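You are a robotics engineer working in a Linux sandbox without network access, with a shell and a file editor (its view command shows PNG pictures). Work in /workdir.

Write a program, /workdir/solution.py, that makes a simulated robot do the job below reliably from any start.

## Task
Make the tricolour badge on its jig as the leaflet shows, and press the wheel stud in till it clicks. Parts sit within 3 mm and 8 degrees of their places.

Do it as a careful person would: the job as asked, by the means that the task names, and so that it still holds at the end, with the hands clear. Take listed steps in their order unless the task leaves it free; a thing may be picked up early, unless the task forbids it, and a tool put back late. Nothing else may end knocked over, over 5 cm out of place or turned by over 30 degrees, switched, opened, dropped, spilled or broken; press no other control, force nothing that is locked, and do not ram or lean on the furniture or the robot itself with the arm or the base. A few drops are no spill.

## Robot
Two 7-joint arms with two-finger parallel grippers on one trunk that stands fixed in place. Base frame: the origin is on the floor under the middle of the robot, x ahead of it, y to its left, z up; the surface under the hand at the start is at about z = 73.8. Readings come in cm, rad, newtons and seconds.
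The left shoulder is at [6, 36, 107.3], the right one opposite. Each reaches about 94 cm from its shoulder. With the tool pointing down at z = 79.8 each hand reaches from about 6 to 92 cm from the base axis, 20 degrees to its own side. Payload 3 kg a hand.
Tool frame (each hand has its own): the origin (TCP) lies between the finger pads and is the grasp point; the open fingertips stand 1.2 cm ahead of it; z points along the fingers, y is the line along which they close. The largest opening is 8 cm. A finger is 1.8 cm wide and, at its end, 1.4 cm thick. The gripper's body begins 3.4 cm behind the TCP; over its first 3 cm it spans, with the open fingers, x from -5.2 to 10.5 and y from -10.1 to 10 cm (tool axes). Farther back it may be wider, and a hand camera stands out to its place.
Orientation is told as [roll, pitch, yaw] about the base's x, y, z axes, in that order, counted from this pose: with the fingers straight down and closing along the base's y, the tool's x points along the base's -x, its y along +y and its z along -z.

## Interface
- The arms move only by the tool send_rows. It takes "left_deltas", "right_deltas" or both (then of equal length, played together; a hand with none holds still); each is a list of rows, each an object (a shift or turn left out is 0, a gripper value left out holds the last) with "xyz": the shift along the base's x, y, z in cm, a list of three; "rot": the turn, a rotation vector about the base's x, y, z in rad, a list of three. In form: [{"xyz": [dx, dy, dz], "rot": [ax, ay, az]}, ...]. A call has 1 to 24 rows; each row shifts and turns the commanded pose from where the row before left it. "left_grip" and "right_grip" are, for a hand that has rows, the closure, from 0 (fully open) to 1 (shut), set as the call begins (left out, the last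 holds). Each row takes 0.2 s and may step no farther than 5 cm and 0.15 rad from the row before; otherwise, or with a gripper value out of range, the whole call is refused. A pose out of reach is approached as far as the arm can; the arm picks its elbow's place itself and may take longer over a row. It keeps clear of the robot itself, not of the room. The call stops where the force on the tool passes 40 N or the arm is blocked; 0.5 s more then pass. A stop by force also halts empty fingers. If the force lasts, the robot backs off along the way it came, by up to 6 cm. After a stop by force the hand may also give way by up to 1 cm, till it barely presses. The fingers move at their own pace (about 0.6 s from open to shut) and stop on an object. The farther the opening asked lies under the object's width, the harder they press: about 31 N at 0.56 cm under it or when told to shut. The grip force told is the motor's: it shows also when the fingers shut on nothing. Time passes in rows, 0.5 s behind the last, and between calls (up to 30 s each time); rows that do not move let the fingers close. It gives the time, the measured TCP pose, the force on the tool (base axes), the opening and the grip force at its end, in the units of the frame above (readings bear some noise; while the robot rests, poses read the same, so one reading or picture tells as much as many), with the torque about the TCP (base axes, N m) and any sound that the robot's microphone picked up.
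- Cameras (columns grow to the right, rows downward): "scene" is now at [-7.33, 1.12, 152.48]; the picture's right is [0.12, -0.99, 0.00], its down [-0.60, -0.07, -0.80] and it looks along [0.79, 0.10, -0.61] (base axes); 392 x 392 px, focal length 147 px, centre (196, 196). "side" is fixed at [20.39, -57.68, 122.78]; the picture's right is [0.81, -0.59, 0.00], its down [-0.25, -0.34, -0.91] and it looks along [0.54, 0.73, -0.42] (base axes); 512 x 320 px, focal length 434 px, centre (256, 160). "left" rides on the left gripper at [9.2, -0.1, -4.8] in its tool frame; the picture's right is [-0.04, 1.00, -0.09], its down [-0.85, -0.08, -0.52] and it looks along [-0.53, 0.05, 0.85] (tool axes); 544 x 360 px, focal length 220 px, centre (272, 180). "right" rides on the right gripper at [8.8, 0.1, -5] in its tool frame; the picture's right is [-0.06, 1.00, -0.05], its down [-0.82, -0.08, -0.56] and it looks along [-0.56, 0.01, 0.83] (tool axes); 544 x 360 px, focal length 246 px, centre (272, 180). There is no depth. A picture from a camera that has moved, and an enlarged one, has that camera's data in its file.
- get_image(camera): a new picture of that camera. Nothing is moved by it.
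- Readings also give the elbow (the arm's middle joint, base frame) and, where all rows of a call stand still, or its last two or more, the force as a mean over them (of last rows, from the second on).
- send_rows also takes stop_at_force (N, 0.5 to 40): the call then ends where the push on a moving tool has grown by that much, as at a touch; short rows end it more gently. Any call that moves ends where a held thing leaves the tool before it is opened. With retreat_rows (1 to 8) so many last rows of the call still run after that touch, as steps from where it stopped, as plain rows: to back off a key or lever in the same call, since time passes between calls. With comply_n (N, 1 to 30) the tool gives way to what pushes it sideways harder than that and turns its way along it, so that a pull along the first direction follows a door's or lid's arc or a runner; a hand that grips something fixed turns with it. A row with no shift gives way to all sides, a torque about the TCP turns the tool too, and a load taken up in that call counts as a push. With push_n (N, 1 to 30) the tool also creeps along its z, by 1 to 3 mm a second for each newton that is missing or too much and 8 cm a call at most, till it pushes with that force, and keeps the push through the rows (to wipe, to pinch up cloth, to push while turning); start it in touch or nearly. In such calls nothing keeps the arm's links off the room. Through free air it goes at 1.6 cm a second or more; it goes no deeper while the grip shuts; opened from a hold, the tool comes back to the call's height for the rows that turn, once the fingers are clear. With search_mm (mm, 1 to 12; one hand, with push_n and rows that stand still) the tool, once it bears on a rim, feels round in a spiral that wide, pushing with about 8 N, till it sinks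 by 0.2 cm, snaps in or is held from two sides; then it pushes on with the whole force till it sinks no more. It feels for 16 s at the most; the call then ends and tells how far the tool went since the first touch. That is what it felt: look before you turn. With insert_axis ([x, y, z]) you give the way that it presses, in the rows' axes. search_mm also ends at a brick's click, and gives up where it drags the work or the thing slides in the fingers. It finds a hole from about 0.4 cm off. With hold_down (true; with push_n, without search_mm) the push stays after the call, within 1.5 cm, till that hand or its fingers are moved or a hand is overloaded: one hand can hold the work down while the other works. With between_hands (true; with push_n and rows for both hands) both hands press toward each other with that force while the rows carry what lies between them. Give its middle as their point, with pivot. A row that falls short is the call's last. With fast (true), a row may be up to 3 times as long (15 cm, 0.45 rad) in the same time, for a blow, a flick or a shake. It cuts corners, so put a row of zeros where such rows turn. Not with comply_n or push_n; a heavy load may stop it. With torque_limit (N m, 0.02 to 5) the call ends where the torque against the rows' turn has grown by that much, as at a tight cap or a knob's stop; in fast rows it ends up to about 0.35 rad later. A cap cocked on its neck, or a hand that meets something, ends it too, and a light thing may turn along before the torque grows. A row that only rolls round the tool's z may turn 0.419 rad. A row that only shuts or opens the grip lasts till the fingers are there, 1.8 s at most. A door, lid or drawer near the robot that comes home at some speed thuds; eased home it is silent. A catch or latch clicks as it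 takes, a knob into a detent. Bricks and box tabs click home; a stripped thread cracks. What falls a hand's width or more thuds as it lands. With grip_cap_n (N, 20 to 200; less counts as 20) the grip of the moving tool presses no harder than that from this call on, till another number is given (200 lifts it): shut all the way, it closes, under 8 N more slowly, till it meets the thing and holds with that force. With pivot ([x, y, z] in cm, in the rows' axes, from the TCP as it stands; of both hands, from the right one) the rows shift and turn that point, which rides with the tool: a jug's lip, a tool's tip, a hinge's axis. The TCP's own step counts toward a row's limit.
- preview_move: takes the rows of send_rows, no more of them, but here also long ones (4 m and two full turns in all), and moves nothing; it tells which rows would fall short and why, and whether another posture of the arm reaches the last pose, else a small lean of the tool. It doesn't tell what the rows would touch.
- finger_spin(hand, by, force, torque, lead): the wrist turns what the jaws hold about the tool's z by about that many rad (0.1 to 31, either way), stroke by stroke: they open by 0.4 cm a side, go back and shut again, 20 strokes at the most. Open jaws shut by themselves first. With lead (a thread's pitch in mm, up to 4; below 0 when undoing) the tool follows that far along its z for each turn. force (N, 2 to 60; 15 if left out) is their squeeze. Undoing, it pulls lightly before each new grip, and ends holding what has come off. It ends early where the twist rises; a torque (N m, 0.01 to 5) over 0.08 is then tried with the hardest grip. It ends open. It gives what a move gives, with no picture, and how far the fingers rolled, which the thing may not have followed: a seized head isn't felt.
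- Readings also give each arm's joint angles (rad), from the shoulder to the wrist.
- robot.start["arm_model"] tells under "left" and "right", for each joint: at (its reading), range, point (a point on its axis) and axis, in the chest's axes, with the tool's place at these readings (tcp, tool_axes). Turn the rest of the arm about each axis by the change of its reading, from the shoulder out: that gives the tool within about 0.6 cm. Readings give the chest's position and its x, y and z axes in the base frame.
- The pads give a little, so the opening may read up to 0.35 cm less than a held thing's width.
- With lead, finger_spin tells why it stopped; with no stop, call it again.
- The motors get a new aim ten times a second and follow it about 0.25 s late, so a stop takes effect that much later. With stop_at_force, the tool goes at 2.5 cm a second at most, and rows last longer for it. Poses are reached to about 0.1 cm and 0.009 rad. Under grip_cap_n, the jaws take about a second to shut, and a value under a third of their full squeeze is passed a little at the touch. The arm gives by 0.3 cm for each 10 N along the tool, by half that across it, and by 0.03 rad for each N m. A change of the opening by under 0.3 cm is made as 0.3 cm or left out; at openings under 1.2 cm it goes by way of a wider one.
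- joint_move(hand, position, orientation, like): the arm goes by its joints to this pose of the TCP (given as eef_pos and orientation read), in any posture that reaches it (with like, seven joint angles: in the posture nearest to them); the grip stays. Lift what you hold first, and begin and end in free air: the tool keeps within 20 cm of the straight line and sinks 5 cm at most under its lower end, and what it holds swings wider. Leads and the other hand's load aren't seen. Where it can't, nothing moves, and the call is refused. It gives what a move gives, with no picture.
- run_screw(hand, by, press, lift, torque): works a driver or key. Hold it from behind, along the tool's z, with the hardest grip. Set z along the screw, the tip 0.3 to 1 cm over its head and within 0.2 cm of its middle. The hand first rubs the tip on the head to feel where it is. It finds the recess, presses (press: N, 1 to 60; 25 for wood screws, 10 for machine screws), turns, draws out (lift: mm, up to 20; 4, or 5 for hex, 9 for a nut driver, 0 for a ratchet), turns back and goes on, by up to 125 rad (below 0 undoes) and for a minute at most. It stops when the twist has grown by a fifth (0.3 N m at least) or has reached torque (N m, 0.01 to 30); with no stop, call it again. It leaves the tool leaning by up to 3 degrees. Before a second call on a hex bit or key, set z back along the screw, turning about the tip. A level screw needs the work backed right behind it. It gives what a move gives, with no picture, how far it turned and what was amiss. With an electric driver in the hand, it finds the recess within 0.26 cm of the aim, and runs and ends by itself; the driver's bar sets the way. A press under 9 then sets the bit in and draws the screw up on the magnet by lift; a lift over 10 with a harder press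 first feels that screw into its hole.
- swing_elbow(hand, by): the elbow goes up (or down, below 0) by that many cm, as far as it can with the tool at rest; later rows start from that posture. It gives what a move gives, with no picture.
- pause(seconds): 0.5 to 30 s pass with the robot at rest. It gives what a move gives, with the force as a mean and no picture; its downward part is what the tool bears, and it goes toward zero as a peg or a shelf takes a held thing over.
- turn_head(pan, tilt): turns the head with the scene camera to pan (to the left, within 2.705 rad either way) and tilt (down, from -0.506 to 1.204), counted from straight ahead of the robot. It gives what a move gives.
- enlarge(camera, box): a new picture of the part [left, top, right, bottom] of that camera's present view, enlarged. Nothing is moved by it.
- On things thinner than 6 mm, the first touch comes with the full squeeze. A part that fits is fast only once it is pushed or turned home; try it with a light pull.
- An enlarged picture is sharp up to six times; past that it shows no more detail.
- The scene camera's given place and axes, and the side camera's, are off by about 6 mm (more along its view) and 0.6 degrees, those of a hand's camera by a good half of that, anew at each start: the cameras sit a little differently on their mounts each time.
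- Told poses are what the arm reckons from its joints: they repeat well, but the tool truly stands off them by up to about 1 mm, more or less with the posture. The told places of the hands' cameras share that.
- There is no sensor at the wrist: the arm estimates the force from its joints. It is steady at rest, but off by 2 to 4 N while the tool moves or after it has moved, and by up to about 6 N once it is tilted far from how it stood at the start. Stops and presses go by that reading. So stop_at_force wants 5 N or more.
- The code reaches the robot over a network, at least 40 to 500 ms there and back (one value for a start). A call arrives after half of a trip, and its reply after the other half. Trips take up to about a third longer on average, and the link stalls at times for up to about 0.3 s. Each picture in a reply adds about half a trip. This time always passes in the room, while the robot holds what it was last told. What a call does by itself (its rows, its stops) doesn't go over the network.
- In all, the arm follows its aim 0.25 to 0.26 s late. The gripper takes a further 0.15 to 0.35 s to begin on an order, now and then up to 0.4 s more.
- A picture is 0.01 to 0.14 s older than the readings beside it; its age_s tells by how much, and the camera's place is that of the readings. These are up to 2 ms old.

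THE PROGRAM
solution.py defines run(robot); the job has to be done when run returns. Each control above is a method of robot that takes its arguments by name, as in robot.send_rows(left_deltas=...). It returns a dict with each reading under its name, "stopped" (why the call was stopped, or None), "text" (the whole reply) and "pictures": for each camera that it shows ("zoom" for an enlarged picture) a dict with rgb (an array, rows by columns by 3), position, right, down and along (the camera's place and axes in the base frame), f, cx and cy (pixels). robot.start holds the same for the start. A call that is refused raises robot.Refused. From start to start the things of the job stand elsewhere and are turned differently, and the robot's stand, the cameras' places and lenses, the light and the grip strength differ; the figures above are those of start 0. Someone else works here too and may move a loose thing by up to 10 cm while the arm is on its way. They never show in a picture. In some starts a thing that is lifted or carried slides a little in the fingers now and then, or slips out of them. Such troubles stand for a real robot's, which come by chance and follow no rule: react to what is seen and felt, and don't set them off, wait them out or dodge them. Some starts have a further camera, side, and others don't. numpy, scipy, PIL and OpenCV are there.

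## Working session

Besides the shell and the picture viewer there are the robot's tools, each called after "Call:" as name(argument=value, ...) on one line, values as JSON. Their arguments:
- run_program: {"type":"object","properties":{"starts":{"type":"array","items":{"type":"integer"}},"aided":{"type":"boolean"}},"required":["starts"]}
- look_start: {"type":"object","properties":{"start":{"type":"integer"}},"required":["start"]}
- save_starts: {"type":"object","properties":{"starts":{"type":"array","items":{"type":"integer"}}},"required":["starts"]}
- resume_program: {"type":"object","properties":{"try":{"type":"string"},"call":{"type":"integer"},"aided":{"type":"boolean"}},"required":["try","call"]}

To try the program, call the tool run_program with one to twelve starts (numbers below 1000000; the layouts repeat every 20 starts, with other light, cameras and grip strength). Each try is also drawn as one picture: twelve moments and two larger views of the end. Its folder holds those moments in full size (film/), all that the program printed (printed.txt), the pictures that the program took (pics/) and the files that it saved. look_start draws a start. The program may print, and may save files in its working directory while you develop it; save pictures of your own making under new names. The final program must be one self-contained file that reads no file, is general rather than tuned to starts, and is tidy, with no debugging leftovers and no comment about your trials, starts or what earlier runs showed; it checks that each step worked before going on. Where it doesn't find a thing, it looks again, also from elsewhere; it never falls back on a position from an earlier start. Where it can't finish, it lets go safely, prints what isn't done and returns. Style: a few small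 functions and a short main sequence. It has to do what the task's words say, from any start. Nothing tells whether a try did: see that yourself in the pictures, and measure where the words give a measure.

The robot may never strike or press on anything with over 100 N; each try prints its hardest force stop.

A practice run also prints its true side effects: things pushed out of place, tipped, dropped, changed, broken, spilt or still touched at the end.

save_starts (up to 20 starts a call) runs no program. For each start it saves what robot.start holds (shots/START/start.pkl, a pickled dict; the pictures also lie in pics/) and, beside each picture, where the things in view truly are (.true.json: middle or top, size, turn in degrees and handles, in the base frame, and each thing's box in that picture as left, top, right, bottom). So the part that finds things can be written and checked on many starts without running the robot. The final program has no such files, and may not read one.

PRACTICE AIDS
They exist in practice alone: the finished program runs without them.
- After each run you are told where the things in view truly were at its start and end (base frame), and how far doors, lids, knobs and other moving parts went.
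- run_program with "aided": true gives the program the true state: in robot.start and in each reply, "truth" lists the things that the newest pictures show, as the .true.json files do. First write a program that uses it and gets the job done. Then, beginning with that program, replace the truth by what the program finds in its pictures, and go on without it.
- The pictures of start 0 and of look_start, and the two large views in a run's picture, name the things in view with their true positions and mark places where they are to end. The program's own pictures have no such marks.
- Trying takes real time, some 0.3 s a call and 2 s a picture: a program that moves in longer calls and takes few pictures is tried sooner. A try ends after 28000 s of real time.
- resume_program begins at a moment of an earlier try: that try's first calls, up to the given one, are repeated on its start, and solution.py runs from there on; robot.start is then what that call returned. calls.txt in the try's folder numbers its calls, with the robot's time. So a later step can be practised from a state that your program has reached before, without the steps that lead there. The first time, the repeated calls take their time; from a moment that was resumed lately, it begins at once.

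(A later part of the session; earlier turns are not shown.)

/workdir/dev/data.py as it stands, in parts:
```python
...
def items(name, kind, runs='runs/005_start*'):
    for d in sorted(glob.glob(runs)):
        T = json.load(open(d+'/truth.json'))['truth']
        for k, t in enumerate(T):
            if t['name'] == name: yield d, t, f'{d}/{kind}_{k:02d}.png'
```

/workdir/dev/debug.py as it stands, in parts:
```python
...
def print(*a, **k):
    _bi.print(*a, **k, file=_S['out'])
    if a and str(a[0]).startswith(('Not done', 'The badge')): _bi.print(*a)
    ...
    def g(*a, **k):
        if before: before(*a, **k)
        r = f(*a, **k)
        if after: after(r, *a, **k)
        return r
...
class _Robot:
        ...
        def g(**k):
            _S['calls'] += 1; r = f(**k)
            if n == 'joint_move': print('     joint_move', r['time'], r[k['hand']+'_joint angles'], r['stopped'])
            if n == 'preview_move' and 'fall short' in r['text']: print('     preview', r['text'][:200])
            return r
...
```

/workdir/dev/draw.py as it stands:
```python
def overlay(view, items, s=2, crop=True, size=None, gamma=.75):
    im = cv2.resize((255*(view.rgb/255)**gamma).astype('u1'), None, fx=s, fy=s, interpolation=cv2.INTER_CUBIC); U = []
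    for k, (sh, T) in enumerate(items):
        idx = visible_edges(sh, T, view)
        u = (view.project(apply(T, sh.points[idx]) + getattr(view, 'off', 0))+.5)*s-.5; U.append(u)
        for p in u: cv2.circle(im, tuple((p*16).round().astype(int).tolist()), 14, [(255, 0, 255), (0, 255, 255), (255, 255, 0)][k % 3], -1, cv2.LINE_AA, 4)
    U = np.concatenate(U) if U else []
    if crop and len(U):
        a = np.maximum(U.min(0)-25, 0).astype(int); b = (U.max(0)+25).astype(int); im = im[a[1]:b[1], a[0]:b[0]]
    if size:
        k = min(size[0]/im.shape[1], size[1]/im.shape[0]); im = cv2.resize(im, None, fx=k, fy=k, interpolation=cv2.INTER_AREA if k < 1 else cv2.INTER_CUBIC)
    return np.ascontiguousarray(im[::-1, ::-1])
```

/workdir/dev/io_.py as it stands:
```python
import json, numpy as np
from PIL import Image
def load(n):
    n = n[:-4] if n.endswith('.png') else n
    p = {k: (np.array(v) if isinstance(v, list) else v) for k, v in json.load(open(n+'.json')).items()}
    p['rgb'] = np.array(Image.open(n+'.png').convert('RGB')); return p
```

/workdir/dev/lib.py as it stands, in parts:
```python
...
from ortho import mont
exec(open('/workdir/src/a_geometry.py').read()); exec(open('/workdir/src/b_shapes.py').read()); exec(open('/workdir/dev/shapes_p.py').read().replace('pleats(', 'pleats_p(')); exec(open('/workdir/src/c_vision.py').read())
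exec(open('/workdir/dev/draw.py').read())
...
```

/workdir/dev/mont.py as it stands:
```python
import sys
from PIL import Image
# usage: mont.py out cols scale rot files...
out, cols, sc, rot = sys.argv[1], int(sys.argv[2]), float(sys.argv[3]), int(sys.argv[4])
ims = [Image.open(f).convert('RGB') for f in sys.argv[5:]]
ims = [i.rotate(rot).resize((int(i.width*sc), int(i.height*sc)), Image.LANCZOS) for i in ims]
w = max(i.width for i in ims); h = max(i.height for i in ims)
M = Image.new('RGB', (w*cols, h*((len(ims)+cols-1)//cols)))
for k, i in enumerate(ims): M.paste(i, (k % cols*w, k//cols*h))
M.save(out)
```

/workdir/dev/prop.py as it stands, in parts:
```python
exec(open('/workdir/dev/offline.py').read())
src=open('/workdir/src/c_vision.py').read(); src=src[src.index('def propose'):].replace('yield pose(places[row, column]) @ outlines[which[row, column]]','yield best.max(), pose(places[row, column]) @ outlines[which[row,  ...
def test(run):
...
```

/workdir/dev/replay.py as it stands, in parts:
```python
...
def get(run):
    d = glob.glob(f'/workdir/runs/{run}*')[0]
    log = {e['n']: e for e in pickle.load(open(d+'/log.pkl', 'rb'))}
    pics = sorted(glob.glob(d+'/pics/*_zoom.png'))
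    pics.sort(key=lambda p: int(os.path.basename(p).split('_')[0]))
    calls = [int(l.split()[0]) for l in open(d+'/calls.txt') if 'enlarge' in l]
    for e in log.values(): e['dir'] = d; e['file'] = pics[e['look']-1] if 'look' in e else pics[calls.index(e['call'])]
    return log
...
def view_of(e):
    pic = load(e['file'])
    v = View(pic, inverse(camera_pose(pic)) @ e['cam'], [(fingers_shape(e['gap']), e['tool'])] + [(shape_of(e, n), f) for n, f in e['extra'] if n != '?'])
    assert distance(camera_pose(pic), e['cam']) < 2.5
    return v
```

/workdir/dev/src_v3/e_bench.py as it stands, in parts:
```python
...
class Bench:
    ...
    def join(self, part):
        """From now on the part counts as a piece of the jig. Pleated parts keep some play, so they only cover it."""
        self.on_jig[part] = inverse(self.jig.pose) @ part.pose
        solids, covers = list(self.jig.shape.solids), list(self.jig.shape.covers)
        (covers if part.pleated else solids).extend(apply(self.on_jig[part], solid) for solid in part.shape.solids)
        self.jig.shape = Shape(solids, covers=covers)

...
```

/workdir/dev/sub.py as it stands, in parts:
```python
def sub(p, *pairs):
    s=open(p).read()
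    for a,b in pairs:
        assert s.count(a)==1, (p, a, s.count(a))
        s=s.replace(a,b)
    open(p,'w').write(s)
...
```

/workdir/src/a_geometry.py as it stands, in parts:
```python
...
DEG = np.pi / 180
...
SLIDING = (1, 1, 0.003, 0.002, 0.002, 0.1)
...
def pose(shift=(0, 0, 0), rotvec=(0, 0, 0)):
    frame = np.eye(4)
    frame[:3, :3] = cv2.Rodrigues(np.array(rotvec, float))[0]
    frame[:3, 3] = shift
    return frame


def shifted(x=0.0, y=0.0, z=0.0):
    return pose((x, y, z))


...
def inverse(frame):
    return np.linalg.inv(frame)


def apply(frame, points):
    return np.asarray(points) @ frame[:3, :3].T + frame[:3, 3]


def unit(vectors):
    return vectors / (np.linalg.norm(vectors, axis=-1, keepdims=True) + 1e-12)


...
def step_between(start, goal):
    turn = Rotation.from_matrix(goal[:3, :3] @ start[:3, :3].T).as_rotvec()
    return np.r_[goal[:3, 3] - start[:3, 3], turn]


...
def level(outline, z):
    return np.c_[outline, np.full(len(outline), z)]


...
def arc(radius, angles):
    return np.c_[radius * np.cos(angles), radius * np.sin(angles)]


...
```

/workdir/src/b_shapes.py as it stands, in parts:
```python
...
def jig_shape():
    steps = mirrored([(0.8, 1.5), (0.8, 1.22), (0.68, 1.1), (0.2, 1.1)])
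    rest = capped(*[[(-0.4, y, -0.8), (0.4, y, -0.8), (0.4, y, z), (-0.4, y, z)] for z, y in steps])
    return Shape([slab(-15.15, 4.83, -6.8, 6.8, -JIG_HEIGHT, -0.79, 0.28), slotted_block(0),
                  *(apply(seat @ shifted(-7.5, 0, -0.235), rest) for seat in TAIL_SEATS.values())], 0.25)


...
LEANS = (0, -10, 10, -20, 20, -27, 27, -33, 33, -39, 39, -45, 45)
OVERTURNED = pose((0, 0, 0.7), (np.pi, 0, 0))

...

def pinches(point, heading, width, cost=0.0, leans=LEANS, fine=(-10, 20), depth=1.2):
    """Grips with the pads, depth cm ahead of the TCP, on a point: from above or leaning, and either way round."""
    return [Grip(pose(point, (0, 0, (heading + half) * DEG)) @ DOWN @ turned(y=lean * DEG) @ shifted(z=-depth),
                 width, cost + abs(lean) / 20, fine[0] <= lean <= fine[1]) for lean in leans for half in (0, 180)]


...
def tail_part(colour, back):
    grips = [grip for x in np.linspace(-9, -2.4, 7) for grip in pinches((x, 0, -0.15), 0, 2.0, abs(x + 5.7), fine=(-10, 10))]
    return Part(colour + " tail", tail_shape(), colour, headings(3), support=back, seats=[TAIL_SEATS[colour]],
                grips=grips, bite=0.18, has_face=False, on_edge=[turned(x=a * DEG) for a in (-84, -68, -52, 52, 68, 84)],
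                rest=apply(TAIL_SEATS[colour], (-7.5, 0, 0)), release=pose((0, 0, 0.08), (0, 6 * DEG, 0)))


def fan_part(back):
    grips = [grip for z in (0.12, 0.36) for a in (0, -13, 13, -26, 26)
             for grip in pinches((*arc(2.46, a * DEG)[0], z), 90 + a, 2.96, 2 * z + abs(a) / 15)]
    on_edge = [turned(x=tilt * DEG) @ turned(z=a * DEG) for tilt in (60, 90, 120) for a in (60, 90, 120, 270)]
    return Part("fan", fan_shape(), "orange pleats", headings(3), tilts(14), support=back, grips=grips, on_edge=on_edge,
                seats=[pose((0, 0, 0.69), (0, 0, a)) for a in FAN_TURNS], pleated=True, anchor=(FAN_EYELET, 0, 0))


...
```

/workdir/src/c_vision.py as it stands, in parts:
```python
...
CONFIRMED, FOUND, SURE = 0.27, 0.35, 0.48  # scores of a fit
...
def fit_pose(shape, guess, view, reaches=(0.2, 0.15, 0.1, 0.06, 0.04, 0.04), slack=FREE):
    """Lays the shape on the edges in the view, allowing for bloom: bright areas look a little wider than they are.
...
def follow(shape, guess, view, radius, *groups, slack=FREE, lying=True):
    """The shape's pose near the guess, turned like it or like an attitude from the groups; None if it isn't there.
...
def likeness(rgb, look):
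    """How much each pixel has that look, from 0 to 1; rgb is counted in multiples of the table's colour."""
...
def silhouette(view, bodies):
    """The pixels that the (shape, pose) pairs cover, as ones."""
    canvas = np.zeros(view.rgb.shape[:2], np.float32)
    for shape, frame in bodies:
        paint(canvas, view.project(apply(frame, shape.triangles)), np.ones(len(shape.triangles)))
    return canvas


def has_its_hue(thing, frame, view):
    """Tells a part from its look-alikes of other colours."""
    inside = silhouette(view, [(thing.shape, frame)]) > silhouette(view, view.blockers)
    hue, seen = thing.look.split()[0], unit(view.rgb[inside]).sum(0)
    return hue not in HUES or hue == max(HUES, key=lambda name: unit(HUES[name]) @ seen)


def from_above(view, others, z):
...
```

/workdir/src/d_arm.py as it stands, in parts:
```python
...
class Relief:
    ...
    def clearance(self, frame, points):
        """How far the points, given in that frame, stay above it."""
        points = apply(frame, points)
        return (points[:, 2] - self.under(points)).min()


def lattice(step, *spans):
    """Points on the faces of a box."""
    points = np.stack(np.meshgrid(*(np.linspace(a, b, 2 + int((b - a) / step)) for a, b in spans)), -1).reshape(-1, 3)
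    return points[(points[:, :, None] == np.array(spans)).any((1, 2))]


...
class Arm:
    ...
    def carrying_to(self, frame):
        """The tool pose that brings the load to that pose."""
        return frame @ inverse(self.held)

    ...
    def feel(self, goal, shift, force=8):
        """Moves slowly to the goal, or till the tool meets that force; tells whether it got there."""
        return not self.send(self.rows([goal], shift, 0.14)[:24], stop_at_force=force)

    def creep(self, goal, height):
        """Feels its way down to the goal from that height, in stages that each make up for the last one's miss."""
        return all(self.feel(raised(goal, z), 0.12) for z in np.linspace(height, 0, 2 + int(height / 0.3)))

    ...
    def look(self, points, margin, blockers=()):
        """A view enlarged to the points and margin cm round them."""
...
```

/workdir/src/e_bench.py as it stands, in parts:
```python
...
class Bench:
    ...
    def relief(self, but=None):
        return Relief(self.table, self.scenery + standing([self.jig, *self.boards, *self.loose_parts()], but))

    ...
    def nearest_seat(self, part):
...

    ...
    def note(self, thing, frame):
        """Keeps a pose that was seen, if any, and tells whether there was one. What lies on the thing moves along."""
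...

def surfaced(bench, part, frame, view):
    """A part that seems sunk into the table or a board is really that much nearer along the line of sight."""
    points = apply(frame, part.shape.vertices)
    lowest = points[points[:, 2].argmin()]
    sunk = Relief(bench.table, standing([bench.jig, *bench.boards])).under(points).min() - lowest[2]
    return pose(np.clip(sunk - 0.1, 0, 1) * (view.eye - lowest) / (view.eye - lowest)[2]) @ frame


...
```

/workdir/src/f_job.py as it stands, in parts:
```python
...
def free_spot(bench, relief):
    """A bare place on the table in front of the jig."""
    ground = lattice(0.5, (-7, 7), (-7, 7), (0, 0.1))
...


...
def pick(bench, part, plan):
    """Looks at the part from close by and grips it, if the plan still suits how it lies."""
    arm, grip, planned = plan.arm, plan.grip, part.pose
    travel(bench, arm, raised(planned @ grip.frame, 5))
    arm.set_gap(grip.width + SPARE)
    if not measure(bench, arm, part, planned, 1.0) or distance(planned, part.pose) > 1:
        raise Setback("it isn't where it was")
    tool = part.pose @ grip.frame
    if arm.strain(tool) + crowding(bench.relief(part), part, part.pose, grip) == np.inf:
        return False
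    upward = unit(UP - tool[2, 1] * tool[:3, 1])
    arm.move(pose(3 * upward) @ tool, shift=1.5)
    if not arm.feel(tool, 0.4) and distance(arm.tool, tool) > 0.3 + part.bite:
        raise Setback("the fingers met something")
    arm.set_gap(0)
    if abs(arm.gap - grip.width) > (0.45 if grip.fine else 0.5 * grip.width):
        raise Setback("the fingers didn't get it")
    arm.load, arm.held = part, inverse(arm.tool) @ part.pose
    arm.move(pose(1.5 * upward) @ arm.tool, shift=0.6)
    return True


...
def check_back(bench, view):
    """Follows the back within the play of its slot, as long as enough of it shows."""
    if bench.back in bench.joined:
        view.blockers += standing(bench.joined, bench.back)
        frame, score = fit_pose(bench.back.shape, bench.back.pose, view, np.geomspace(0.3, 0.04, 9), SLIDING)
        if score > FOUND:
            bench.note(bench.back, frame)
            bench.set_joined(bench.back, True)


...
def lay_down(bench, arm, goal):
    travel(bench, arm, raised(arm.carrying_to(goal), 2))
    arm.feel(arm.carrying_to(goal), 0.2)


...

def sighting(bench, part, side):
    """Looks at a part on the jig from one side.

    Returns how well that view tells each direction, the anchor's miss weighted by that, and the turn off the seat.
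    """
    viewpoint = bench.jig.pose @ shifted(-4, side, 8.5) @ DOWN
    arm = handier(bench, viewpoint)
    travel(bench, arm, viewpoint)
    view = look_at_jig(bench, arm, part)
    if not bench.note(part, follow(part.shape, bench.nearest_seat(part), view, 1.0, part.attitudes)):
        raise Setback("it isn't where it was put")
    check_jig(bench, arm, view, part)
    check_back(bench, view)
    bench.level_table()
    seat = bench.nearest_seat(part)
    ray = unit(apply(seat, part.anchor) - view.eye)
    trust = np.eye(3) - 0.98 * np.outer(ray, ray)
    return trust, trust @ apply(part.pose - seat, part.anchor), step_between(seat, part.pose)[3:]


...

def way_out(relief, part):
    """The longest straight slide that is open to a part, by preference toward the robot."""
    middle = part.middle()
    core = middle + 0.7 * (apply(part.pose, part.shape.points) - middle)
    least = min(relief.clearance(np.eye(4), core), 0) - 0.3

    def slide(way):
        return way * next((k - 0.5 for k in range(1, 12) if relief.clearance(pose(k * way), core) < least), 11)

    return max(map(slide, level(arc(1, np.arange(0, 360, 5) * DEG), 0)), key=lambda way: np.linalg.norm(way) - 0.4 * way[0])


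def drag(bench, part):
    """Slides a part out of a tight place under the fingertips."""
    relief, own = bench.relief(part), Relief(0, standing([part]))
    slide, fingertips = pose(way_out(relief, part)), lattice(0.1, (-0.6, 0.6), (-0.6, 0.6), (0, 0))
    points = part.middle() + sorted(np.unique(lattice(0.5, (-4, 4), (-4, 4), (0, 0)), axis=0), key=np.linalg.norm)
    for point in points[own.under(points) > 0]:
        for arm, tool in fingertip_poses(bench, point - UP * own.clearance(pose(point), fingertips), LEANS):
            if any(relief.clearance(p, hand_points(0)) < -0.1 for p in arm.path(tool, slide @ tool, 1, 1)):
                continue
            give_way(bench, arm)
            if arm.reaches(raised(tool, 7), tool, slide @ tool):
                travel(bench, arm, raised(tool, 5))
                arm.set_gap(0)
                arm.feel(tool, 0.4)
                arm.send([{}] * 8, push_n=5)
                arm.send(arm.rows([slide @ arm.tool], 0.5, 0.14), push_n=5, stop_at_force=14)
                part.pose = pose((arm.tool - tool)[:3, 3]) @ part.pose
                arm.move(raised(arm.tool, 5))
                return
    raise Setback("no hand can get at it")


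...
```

View /tmp/m.png

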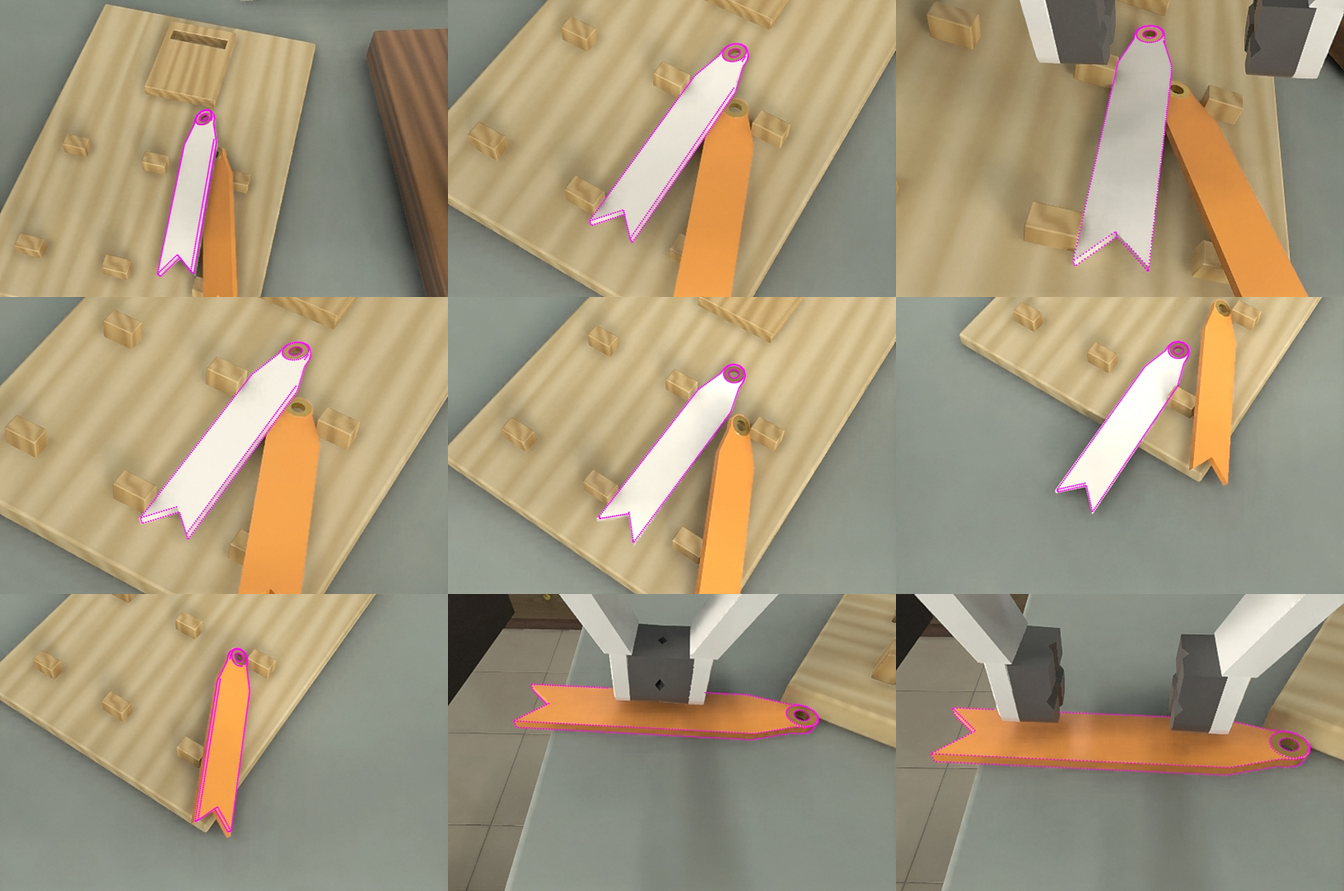

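```bash
cd /workdir && awk '/PLAN \[365\]/,/PLAN \[438\]/' runs/021_start21/log.txt | cut -c1-170 | grep -E '#|rel|STOP|back' | head -24; grep '^     back' runs/021_start21/log.txt | sed -n '8,30p';  python dev/mont.py /tmp/m.png 2 0.85 0 runs/021_start21/o1{28,29,30,31}.jpg runs/021_start23/o1{30,31}.jpg
```

```text
  #125 move_part/pick fan: [0.64] [68.6  -7.13 75.52] tilt 0.0 yaw -43.1 d [-0.19  0.05  0.12]
  #126 insert/check_hold fan: [0.55] [68.52  1.92 81.85] tilt 0.5 yaw -130.9 d [-0.23  0.19 -0.01]
  #127 check_hold/check_jig jig: [0.37 0.36] [69.23  1.73 78.23] tilt 0.5 yaw -13.6 d [ 0.41  0.19 -0.31]
     rel [-0.55 -0.13  2.94] [-0.62 -0.19  2.07] 
  #128 line_up/check_hold fan: [0.54] [69.13  1.93 80.18] tilt 0.5 yaw -132.8 d [-0.01  0.06  0.02]
  #129 check_hold/check_jig jig: [0.5] [69.27  1.7  78.18] tilt 0.7 yaw -13.8 d [ 0.04 -0.02 -0.05]
     rel [-0.06  0.06  1.32] [-0.17  0.24  0.34] 
     [380] t=682.0 right 4 rows {'stop_at_force': 8} -> [68.54 -0.65 80.72] F [0.9, -0.3, 1.7] gap 2.74 STOP stopped in row 4 (right hand): the force on the tool changed 
  #130 insert/check_hold fan: [0.54] [69.25  1.85 79.43] tilt 1.0 yaw -133.5 d [ 0.02 -0.04  0.  ]
  #131 check_hold/check_jig jig: [0.43 0.41] [69.28  1.69 78.17] tilt 0.7 yaw -13.9 d [ 0.02 -0.01 -0.01]
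     rel [0.04 0.01 0.56] [ 0.05 -0.36 -0.3 ] 
  #132 line_up/check_hold fan: [0.54] [69.22  1.77 80.07] tilt 0.4 yaw -133.0 d [-0.02 -0.01 -0.02]
  #133 check_hold/check_jig jig: [0.48] [69.28  1.69 78.17] tilt 0.7 yaw -13.9 d [-0. -0.  0.]
     rel [ 0.04 -0.07  1.22] [-0.36  0.2   0.24] 
     [387] t=693.7 right 4 rows {'stop_at_force': 8} -> [68.68 -0.66 80.74] F [1.7, 0.1, 0.5] gap 2.74 STOP stopped in row 4 (right hand): the force on the tool changed b
  #134 insert/check_hold fan: [0.53] [69.38  1.83 79.41] tilt 0.7 yaw -133.4 d [ 0.02  0.01 -0.01]
  #135 check_hold/check_jig jig: [0.39 0.39] [69.28  1.71 78.16] tilt 0.6 yaw -13.9 d [ 0.    0.01 -0.02]
     rel [0.17 0.01 0.56] [-0.07 -0.22 -0.23] 
  #136 line_up/check_hold fan: [0.55] [69.06  1.95 80.04] tilt 0.6 yaw -133.4 d [-0.02 -0.   -0.02]
  #137 check_hold/check_jig jig: [0.47 0.46] [69.26  1.7  78.16] tilt 0.6 yaw -13.9 d [-0.02 -0.    0.  ]
     rel [-0.15  0.07  1.2 ] [ 0.07  0.31 -0.17] 
     [394] t=708.4 right 4 rows {'stop_at_force': 8} -> [68.45 -0.55 80.74] F [1.3, 0.0, 2.6] gap 2.74 STOP stopped in row 4 (right hand): the force on the tool changed b
  #138 insert/check_hold fan: [0.55] [69.14  1.94 79.41] tilt 0.8 yaw -133.3 d [ 0.01 -0.    0.01]
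  #139 check_hold/check_jig jig: [0.4  0.42] [69.26  1.76 78.17] tilt 0.3 yaw -13.7 d [-0.    0.05  0.01]
     back [0.01 0.08 0.  ] tilt 0.1 yaw -0.6
     back [0.04 0.07 0.  ] tilt 0.1 yaw 0.7
     back [0.04 0.1  0.  ] tilt 0.1 yaw -0.5
     back [0.05 0.09 0.  ] tilt 0.1 yaw 0.3
     back [0.02 0.11 0.  ] tilt 0.1 yaw -0.5
     back [0.01 0.12 0.  ] tilt 0.2 yaw 0.2
     back [-0.05  0.14 -0.  ] tilt 0.2 yaw -0.3
     back [-0.06  0.14 -0.  ] tilt 0.2 yaw -0.6
     back [-0.1   0.16 -0.  ] tilt 0.2 yaw -0.7
     back [-0.12  0.17 -0.  ] tilt 0.2 yaw 0.4
     back [-0.11  0.15 -0.  ] tilt 0.2 yaw 0.7
     back [-0.12  0.04  0.  ] tilt 0.2 yaw -0.2
     back [-0.12  0.05  0.  ] tilt 0.2 yaw -2.2
     back [-0.12  0.05  0.  ] tilt 0.2 yaw -0.6
     back [-0.12  0.05  0.  ] tilt 0.2 yaw -2.4
     back [-0.12  0.04  0.  ] tilt 0.2 yaw -0.9
     back [-0.13  0.03  0.  ] tilt 0.2 yaw -2.8
     back [-0.13  0.03  0.  ] tilt 0.2 yaw -2.8
     back [-0.13  0.03  0.  ] tilt 0.2 yaw -2.8
     back [-0.13  0.03  0.  ] tilt 0.2 yaw -2.8
     back [-0.13  0.03  0.  ] tilt 0.2 yaw -2.8
     back [-0.13  0.03  0.  ] tilt 0.2 yaw -2.8
     back [-0.13  0.03  0.  ] tilt 0.2 yaw -2.8
```

View /tmp/m.png

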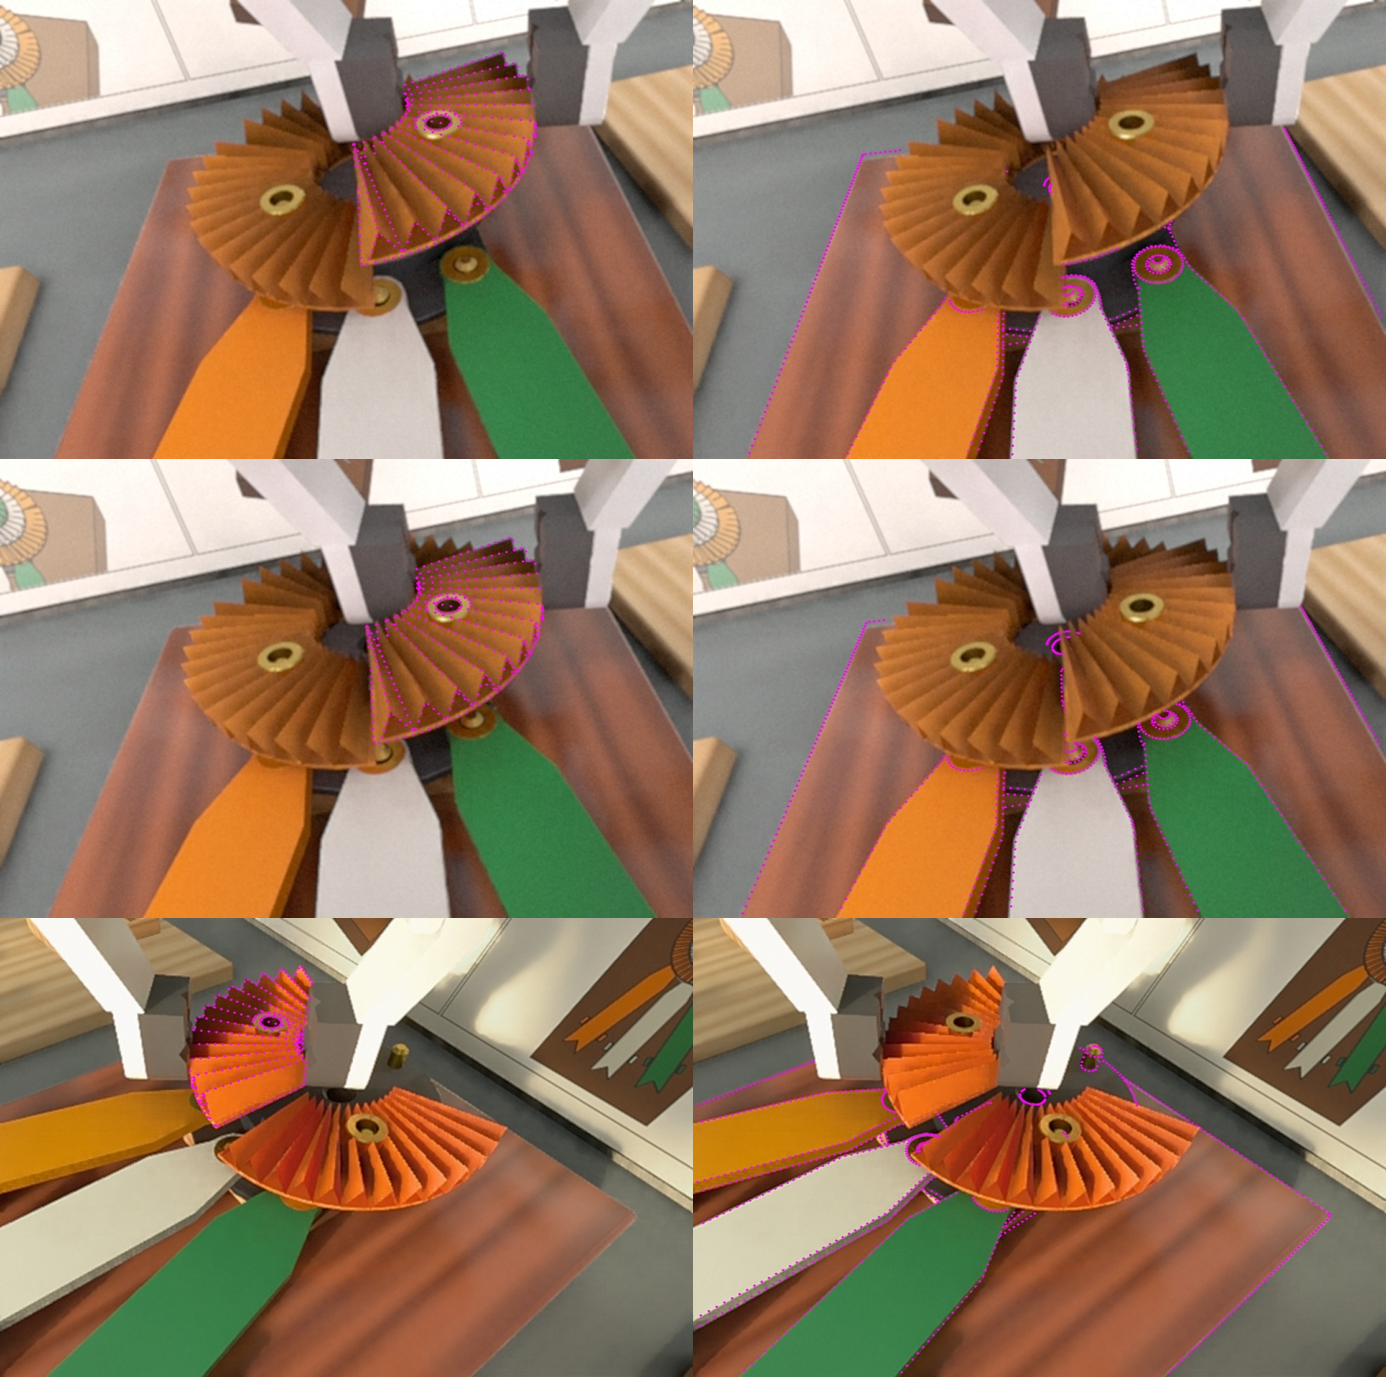

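```bash
cd /workdir && cat > /tmp/h.py <<'EOF'
exec(open('/workdir/dev/replay.py').read())
import re
for run in ('021_start21','021_start23','021_start25','018_start37','018_start38'):
    L=get(run); last=None
    for n,e in L.items():
        if e['name']=='fan' and e['who']==['insert','check_hold'] and L[n+1]['name']=='jig':
            J=L[n+1]['T']; z=(inverse(J)@e['T'])[2,3]-0.69
            if z<1 and (last is None or n-last>4):
                tip=e['tool']@shifted(z=1.2); g=inverse(e['T'])@tip
                c=min((apply(inverse(J)@tip,(0,s*(e['gap']/2+.72),0)) for s in (1,-1)), key=np.linalg.norm)
                hub=apply(inverse(tip),apply(J,(0,0,c[2])))
                print(run,n,f"z {z:.2f} gap {e['gap']} tip in fan {g[:3,3]} inner finger centre {c} hub in tool {hub} lean {np.arccos(-g[2,2])/DEG:.0f}")
            if z<1: last=n
EOF
python /tmp/h.py; grep -E 'PLAN \[(365|438)\]' runs/021_start21/log.txt;  grep -E 'PLAN \[(353|467)\]' runs/021_start23/log.txt
```

```text
021_start21 102 z 0.13 gap 2.77 tip in fan [ 2.33 -1.16  0.31] inner finger centre [ 0.26 -0.5   1.12] hub in tool [-0.37  2.53  0.06] lean 9
021_start21 116 z -0.01 gap 2.92 tip in fan [2.48 0.02 0.07] inner finger centre [-0.26  0.4   0.79] hub in tool [-0.03 -2.66  0.01] lean 1
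021_start21 130 z 0.57 gap 2.74 tip in fan [2.28 1.2  0.13] inner finger centre [ 0.09 -0.34  1.39] hub in tool [0.13 2.42 0.  ] lean 0
021_start21 163 z 0.56 gap 2.89 tip in fan [ 2.5  -0.05  0.56] inner finger centre [-0.22 -0.1   1.8 ] hub in tool [ 0.13 -2.36  0.  ] lean 1
021_start23 94 z 0.16 gap 2.92 tip in fan [2.58 0.   0.3 ] inner finger centre [-0.27 -0.26  1.15] hub in tool [-0.12  2.53  0.  ] lean 1
021_start23 130 z 0.64 gap 2.79 tip in fan [2.18 1.28 0.15] inner finger centre [-0.44  0.16  1.44] hub in tool [-0.15 -2.56 -0.01] lean 2
021_start23 163 z 0.10 gap 2.92 tip in fan [ 2.5  -0.07  0.11] inner finger centre [-0.14  0.34  0.9 ] hub in tool [ 0.04 -2.54  0.  ] lean 0
021_start23 178 z 0.84 gap 2.75 tip in fan [ 2.28 -1.34  0.06] inner finger centre [ 0.37 -0.45  1.62] hub in tool [-0.27  2.62  0.05] lean 9
021_start23 211 z 0.04 gap 2.96 tip in fan [ 2.52 -0.04  0.14] inner finger centre [0.26 0.07 0.86] hub in tool [ 0.06  2.46 -0.  ] lean 0
021_start25 96 z 0.07 gap 2.95 tip in fan [2.48 0.07 0.09] inner finger centre [-0.05 -0.31  0.78] hub in tool [ 0.1   2.49 -0.01] lean 2
021_start25 111 z 0.12 gap 2.95 tip in fan [ 2.51 -0.    0.06] inner finger centre [ 0.43 -0.05  0.88] hub in tool [ 0.05 -2.63 -0.  ] lean 0
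021_start25 126 z 0.03 gap 2.95 tip in fan [2.49 0.04 0.09] inner finger centre [-0.13  0.29  0.82] hub in tool [ 0.04 -2.51 -0.  ] lean 0
021_start25 141 z 0.04 gap 2.9 tip in fan [ 2.48 -0.05  0.38] inner finger centre [-0.21 -0.32  1.1 ] hub in tool [ 0.03 -2.55  0.  ] lean 0
018_start37 94 z 0.11 gap 2.94 tip in fan [ 2.52 -0.02  0.12] inner finger centre [0.32 0.04 0.9 ] hub in tool [ 0.04  2.51 -0.  ] lean 0
018_start37 105 z 0.08 gap 2.94 tip in fan [ 2.51 -0.05 -0.01] inner finger centre [-0.16 -0.27  0.75] hub in tool [-0.   2.5 -0. ] lean 0
018_start37 116 z 0.10 gap 2.96 tip in fan [2.5  0.   0.04] inner finger centre [-0.08  0.28  0.81] hub in tool [-0.08  2.48 -0.01] lean 9
018_start38 93 z 0.15 gap 2.94 tip in fan [ 2.5  -0.01  0.05] inner finger centre [0.32 0.06 0.9 ] hub in tool [0.06 2.51 0.  ] lean 0
018_start38 104 z 0.10 gap 2.94 tip in fan [ 2.47 -0.03  0.2 ] inner finger centre [-0.24 -0.25  1.01] hub in tool [-0.09  2.53  0.  ] lean 1
018_start38 115 z 0.04 gap 2.94 tip in fan [2.51 0.02 0.15] inner finger centre [-0.17  0.27  0.89] hub in tool [-0.02 -2.51 -0.  ] lean 0
PLAN [365] fan right cost 2.92 grip [2.21 1.08 1.32] w 2.96 c 1.97 pick [71.14 -7.91 76.72 -0.    0.    1.27] place [67.97 -0.62 80.63 -0.   -0.   -0.32] real 675
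PLAN [438] fan right cost 0.37 grip [2.46 0.   1.32] w 2.96 c 0.24 pick [42.91  0.21 75.88  0.    0.    2.72] place [67.2   0.08 80.17  0.   -0.    2.37] real 960
PLAN [353] fan right cost 3.26 grip [2.21 1.08 1.32] w 2.96 c 1.97 pick [ 70.33 -14.12  78.     0.81  -0.03  -1.45] place [69.34 -5.31 79.83  0.01  0.01  0.93] real 807
PLAN [467] fan right cost 2.49 grip [ 2.12 -1.27  1.3 ] w 2.96 c 2.47 pick [ 71.59 -21.82  77.29  -0.05   0.3    0.98] place [73.39 -8.09 79.76  0.16 -0.07  1.08] real 1120
```

```bash
cd /workdir && cat > /tmp/h.py <<'EOF'
exec(open('/workdir/dev/replay.py').read())
bare=jig_shape(); back=PARTS['back']
for run in ('021_start21','021_start23','021_start24','018_start37','018_start38'):
    L=get(run); out=[]
    for n,e in L.items():
        if e['name']=='jig' and e['who']==['sighting','check_jig'] and len(e['on_jig'])>1 and sum(PARTS[m].pleated for m,_ in e['on_jig'][1:])<2:
            v=view_of(e); J=e['T']; v.blockers+=[(PARTS[m].shape,J@o) for m,o in e['on_jig'][1:] if m!='back']
            B,s=fit_pose(back.shape,J,v,np.geomspace(0.3, 0.04, 9), SLIDING); v.blockers.append((back.shape,B))
            J0,s0=fit_pose(bare,J,v,np.geomspace(0.3, 0.04, 9), SLIDING)
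            o=inverse(J0)@B
            out.append(f"({o[0,3]:.2f},{o[1,3]:.2f},{np.arctan2(o[1,0],o[0,0])/DEG:.1f}|{s:.2f},{s0:.2f}|{len(e['on_jig'])-1})".replace('0.','.'))
    print(run,' '.join(out[::1][:24]))
EOF
python /tmp/h.py
```

```text
021_start21 (.03,.03,.3|.46,.65|1) (.04,.07,.0|.40,.59|1) (.04,.02,.1|.48,.64|2) (.03,.06,-.2|.45,.61|2) (.02,.06,.3|.46,.65|2) (.01,.07,-.6|.44,.58|2) (.05,.04,.7|.47,.60|3) (.05,.07,-.5|.45,.58|3) (.06,.07,.3|.46,.50|3) (.04,.10,-.3|.43,.55|3) (.03,.09,.9|.48,.44|3) (.03,.10,.5|.39,.31|3) (-.03,.02,-.7|.46,.51|4) (-.03,.11,.2|.42,.39|4) (.09,-.04,.3|.41,.60|5) (.03,.10,.3|.43,.30|5)
021_start23 (-.00,-.04,.5|.45,.62|1) (.00,.01,.3|.42,.61|1) (.00,-.03,.3|.48,.58|2) (-.01,.01,.3|.42,.58|2) (-.00,-.06,.9|.47,.57|3) (-.00,-.01,-.4|.42,.53|3) (.02,-.06,.7|.48,.60|3) (.04,-.00,-.7|.43,.54|3) (.00,-.05,1.0|.46,.45|3) (.01,-.01,-.6|.40,.46|3) (.01,.06,-.2|.43,.63|4) (-.01,.06,-.2|.43,.63|4) (.02,.09,-.0|.47,.65|5) (-.01,.06,.1|.42,.66|5)
021_start24 (-.01,-.00,.5|.49,.69|1) (-.01,.04,.1|.43,.58|1) (-.01,.01,1.3|.46,.66|2) (-.02,.04,.7|.40,.58|2) (.00,-.07,.4|.46,.52|3) (.03,-.04,.1|.43,.53|3) (.04,-.07,.3|.47,.64|3) (.06,-.03,-.3|.45,.57|3) (.06,-.06,.7|.48,.63|3) (.06,-.03,-.2|.46,.57|3) (.03,-.05,-.1|.48,.61|4) (.05,-.04,-.0|.45,.65|4) (.01,-.02,.1|.41,.63|5) (.04,-.04,.2|.42,.50|5)
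018_start37 (.02,.03,-.1|.46,.65|1) (.02,.08,-.6|.43,.60|1) (.06,.01,-.4|.46,.55|2) (.04,.07,-.4|.43,.60|2) (.05,-.02,-.2|.49,.55|2) (.04,.06,-.3|.41,.60|2) (-.02,-.04,.8|.48,.58|3) (-.02,.00,-.5|.46,.50|3) (-.02,-.08,.7|.48,.51|3) (-.03,.02,-.7|.45,.49|3) (-.01,-.07,.6|.49,.52|3) (-.02,.02,-.7|.44,.50|3) (-.05,-.04,.6|.48,.47|4) (.01,.01,-.3|.49,.49|4) (-.07,-.02,.6|.48,.42|5) (.02,.02,-.3|.46,.58|5)
018_start38 (.01,-.04,.8|.44,.62|1) (.02,-.01,.4|.43,.59|1) (.02,.01,-.0|.50,.63|2) (.03,.05,.0|.48,.58|2) (.02,-.02,.8|.43,.60|3) (.03,.02,-.4|.42,.53|3) (.02,-.02,-.0|.45,.58|3) (.04,.01,-.8|.41,.54|3) (.02,-.01,.6|.44,.59|3) (.05,.00,-.2|.43,.57|3) (.00,-.00,.3|.53,.62|4) (-.01,.03,.4|.48,.54|4) (.01,.00,.1|.45,.56|5) (-.04,.02,-.8|.39,.53|5)
```

```bash
cd /workdir && cat > /tmp/h.py <<'EOF'
exec(open('/workdir/dev/replay.py').read())
for run in ('021_start21','021_start23','021_start24','021_start25','018_start37','018_start38','018_start34','018_start39','020_start20','020_start22','017_start31','017_start35','017_start36'):
    L=get(run); out=[]
    for n,e in L.items():
        if e['name']=='wheel stud' and max(e['scores'])>.3 and e['who'][-1] in ('pick','find','survey'):
            v=view_of(e); inside = silhouette(v, [(PARTS['wheel stud'].shape, e['T'])]) > silhouette(v, v.blockers)
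            out.append(f"{n}:{likeness(v.rgb/100,'navy')[inside].mean():.2f}")
    print(run,' '.join(out[:12]))
EOF
python /tmp/h.py
```

```text
021_start21 10:0.89 224:0.53 227:0.77 228:0.63 229:0.73
021_start23 12:0.91 262:0.93 264:0.00 267:0.00 268:0.00 270:0.00 273:0.00 274:0.00 276:0.00 279:0.00 280:0.00 282:0.00
021_start24 8:0.76
021_start25 8:0.73 192:0.58 196:0.51 197:0.76
018_start37 8:0.83 157:0.87
018_start38 12:0.86 156:0.81
018_start34 11:0.76 166:0.92 167:0.86
018_start39 10:0.58 189:0.61 190:0.69 191:0.87 197:0.97 198:0.83
020_start20 11:0.82 292:0.70 296:0.68 297:0.76
020_start22 9:0.77 243:0.90 247:0.89 248:0.74
017_start31 7:0.75 106:0.91 108:0.78 109:0.93 111:0.78 112:0.94 114:0.78 115:0.93 117:0.78 118:0.94 120:0.78 121:0.94
017_start35 23:0.62 171:0.73 172:0.69
017_start36 10:0.87 107:0.95
```

```bash
cd /workdir && cat > /tmp/e.py <<'EOF'
exec(open('dev/sub.py').read())
sub('src/c_vision.py',
('''    hue, seen = thing.look.split()[0], unit(view.rgb[inside]).sum(0)
''','''    hue, seen = thing.look.split()[0], unit(view.rgb[inside]).sum(0)
    if hue == "navy":
        return likeness(view.rgb, hue)[inside].sum() > 0.2 * inside.sum()
'''))
sub('src/e_bench.py',
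('''        return False
    return bench.note(thing, surfaced(bench, thing, frame, view) if thing in bench.parts else frame)
''','''        return False
    return bench.note(thing, grounded(bench, thing, frame, view) if thing in bench.parts else frame)
'''),
('''def surfaced(bench, part, frame, view):
    """A part that seems sunk into the table or a board is really that much nearer along the line of sight."""
''','''def grounded(bench, part, frame, view):
    """A fit in mid-air isn't the part; one that is sunk into the table or a board is too far along the line of sight."""
    if bench.relief(part).clearance(frame, part.shape.points) > 2.5:
        return None
'''))
sub('src/b_shapes.py',
('''fine=(-10, 10))]
''','''fine=(-10, 10))]
    grips += [grip for heading in (0, -25, 25) for grip in pinches((0, 0, -0.15), heading, 1.3, 4, fine=NEVER)]
'''),
('''    grips = [grip for z in (0.12, 0.36) for a in (0, -13, 13, -26, 26)
             for grip in pinches((*arc(2.46, a * DEG)[0], z), 90 + a, 2.96, 2 * z + abs(a) / 15)]
''','''    grips = [grip for z in (0.12, 0.36) for a in (0, -13, 13, -26, 26)
             for grip in pinches((*arc(2.46, a * DEG)[0], z), 90 + a, 2.96, 2 * z + abs(a) / 15,
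                                 fine=UPRIGHT if abs(a) < 20 else NEVER)]
'''),
('''OVERTURNED = pose''','''UPRIGHT, NEVER = (-10, 20), (1, 0)  # ranges of leans
OVERTURNED = pose'''),
('fine=(-10, 20), depth','fine=UPRIGHT, depth'))
sub('src/d_arm.py',
('''    def creep(self, goal, height):''','''    def touch(self, goal):
        """Feels its way to the goal, the last of it very slowly, since something hard may be there."""
        return self.feel(pose(0.7 * unit((self.tool - goal)[:3, 3])) @ goal, 0.2) and self.feel(goal, 0.07)

    def creep(self, goal, height):'''))
sub('src/f_job.py',
("if not arm.feel(tool, 0.4) and distance", "if not arm.touch(tool) and distance"),
("    arm.feel(arm.carrying_to(goal), 0.2)\n", "    arm.touch(arm.carrying_to(goal))\n"),
("                arm.feel(tool, 0.4)\n", "                arm.touch(tool)\n"),
('''    """Follows the back within the play of its slot, as long as enough of it shows."""
    if bench.back in bench.joined:
''','''    """Notes a turn of the back within the play of its slot, as long as enough of it shows."""
    if bench.back in bench.joined and sum(part.pleated for part in bench.joined) < 2:
'''),
("        if score > FOUND:\n", "        if score > FOUND and abs(step_between(bench.back.pose, frame)[5]) > 1.7 * DEG:\n"),
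('''    if not bench.note(part, follow(part.shape, bench.nearest_seat(part), view, 1.0, part.attitudes)):
''','''    fits = (follow(part.shape, guess, view, 1.0, part.attitudes) for guess in (bench.nearest_seat(part), part.pose))
    if not any(bench.note(part, frame) for frame in fits):
'''),
('''    """The longest straight slide that is open to a part, by preference toward the robot."""
    middle = part.middle()
''','''    """The longest straight slide, up to 4 cm, that is open to a part, by preference toward the open place."""
    middle = part.middle()
'''),
("def way_out(relief, part):", "def way_out(relief, part, open_place):"),
('''        return way * next((k - 0.5 for k in range(1, 12) if relief.clearance(pose(k * way), core) < least), 11)

    return max(map(slide, level(arc(1, np.arange(0, 360, 5) * DEG), 0)), key=lambda way: np.linalg.norm(way) - 0.4 * way[0])
''','''        return next((k - 0.5 for k in range(1, 12) if relief.clearance(pose(k * way), core) < least), 11)

    inward = unit(open_place - middle)
    best = max(level(arc(1, np.arange(0, 360, 5) * DEG), 0), key=lambda way: room(way) * (2 + way @ inward))
    return best * min(room(best), 4)
'''),
("    def slide(way):", "    def room(way):"),
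('''    slide, fingertips = pose(way_out(relief, part)), lattice(0.1, (-0.6, 0.6), (-0.6, 0.6), (0, 0))
''','''    slide = pose(way_out(relief, part, free_spot(bench, relief)[:3, 3]))
    fingertips = lattice(0.1, (-0.6, 0.6), (-0.6, 0.6), (0, 0))
'''),
('''"""The longest straight slide, up to 4 cm, that is open to a part, by preference toward the open place."""''',
 '''"""A short slide where the part has most room, by preference toward the open place."""'''))
EOF
python /tmp/e.py; grep -n 'surfaced' src/* dev/*.py; ./build.sh dev drop
```

```text
(no output)
```

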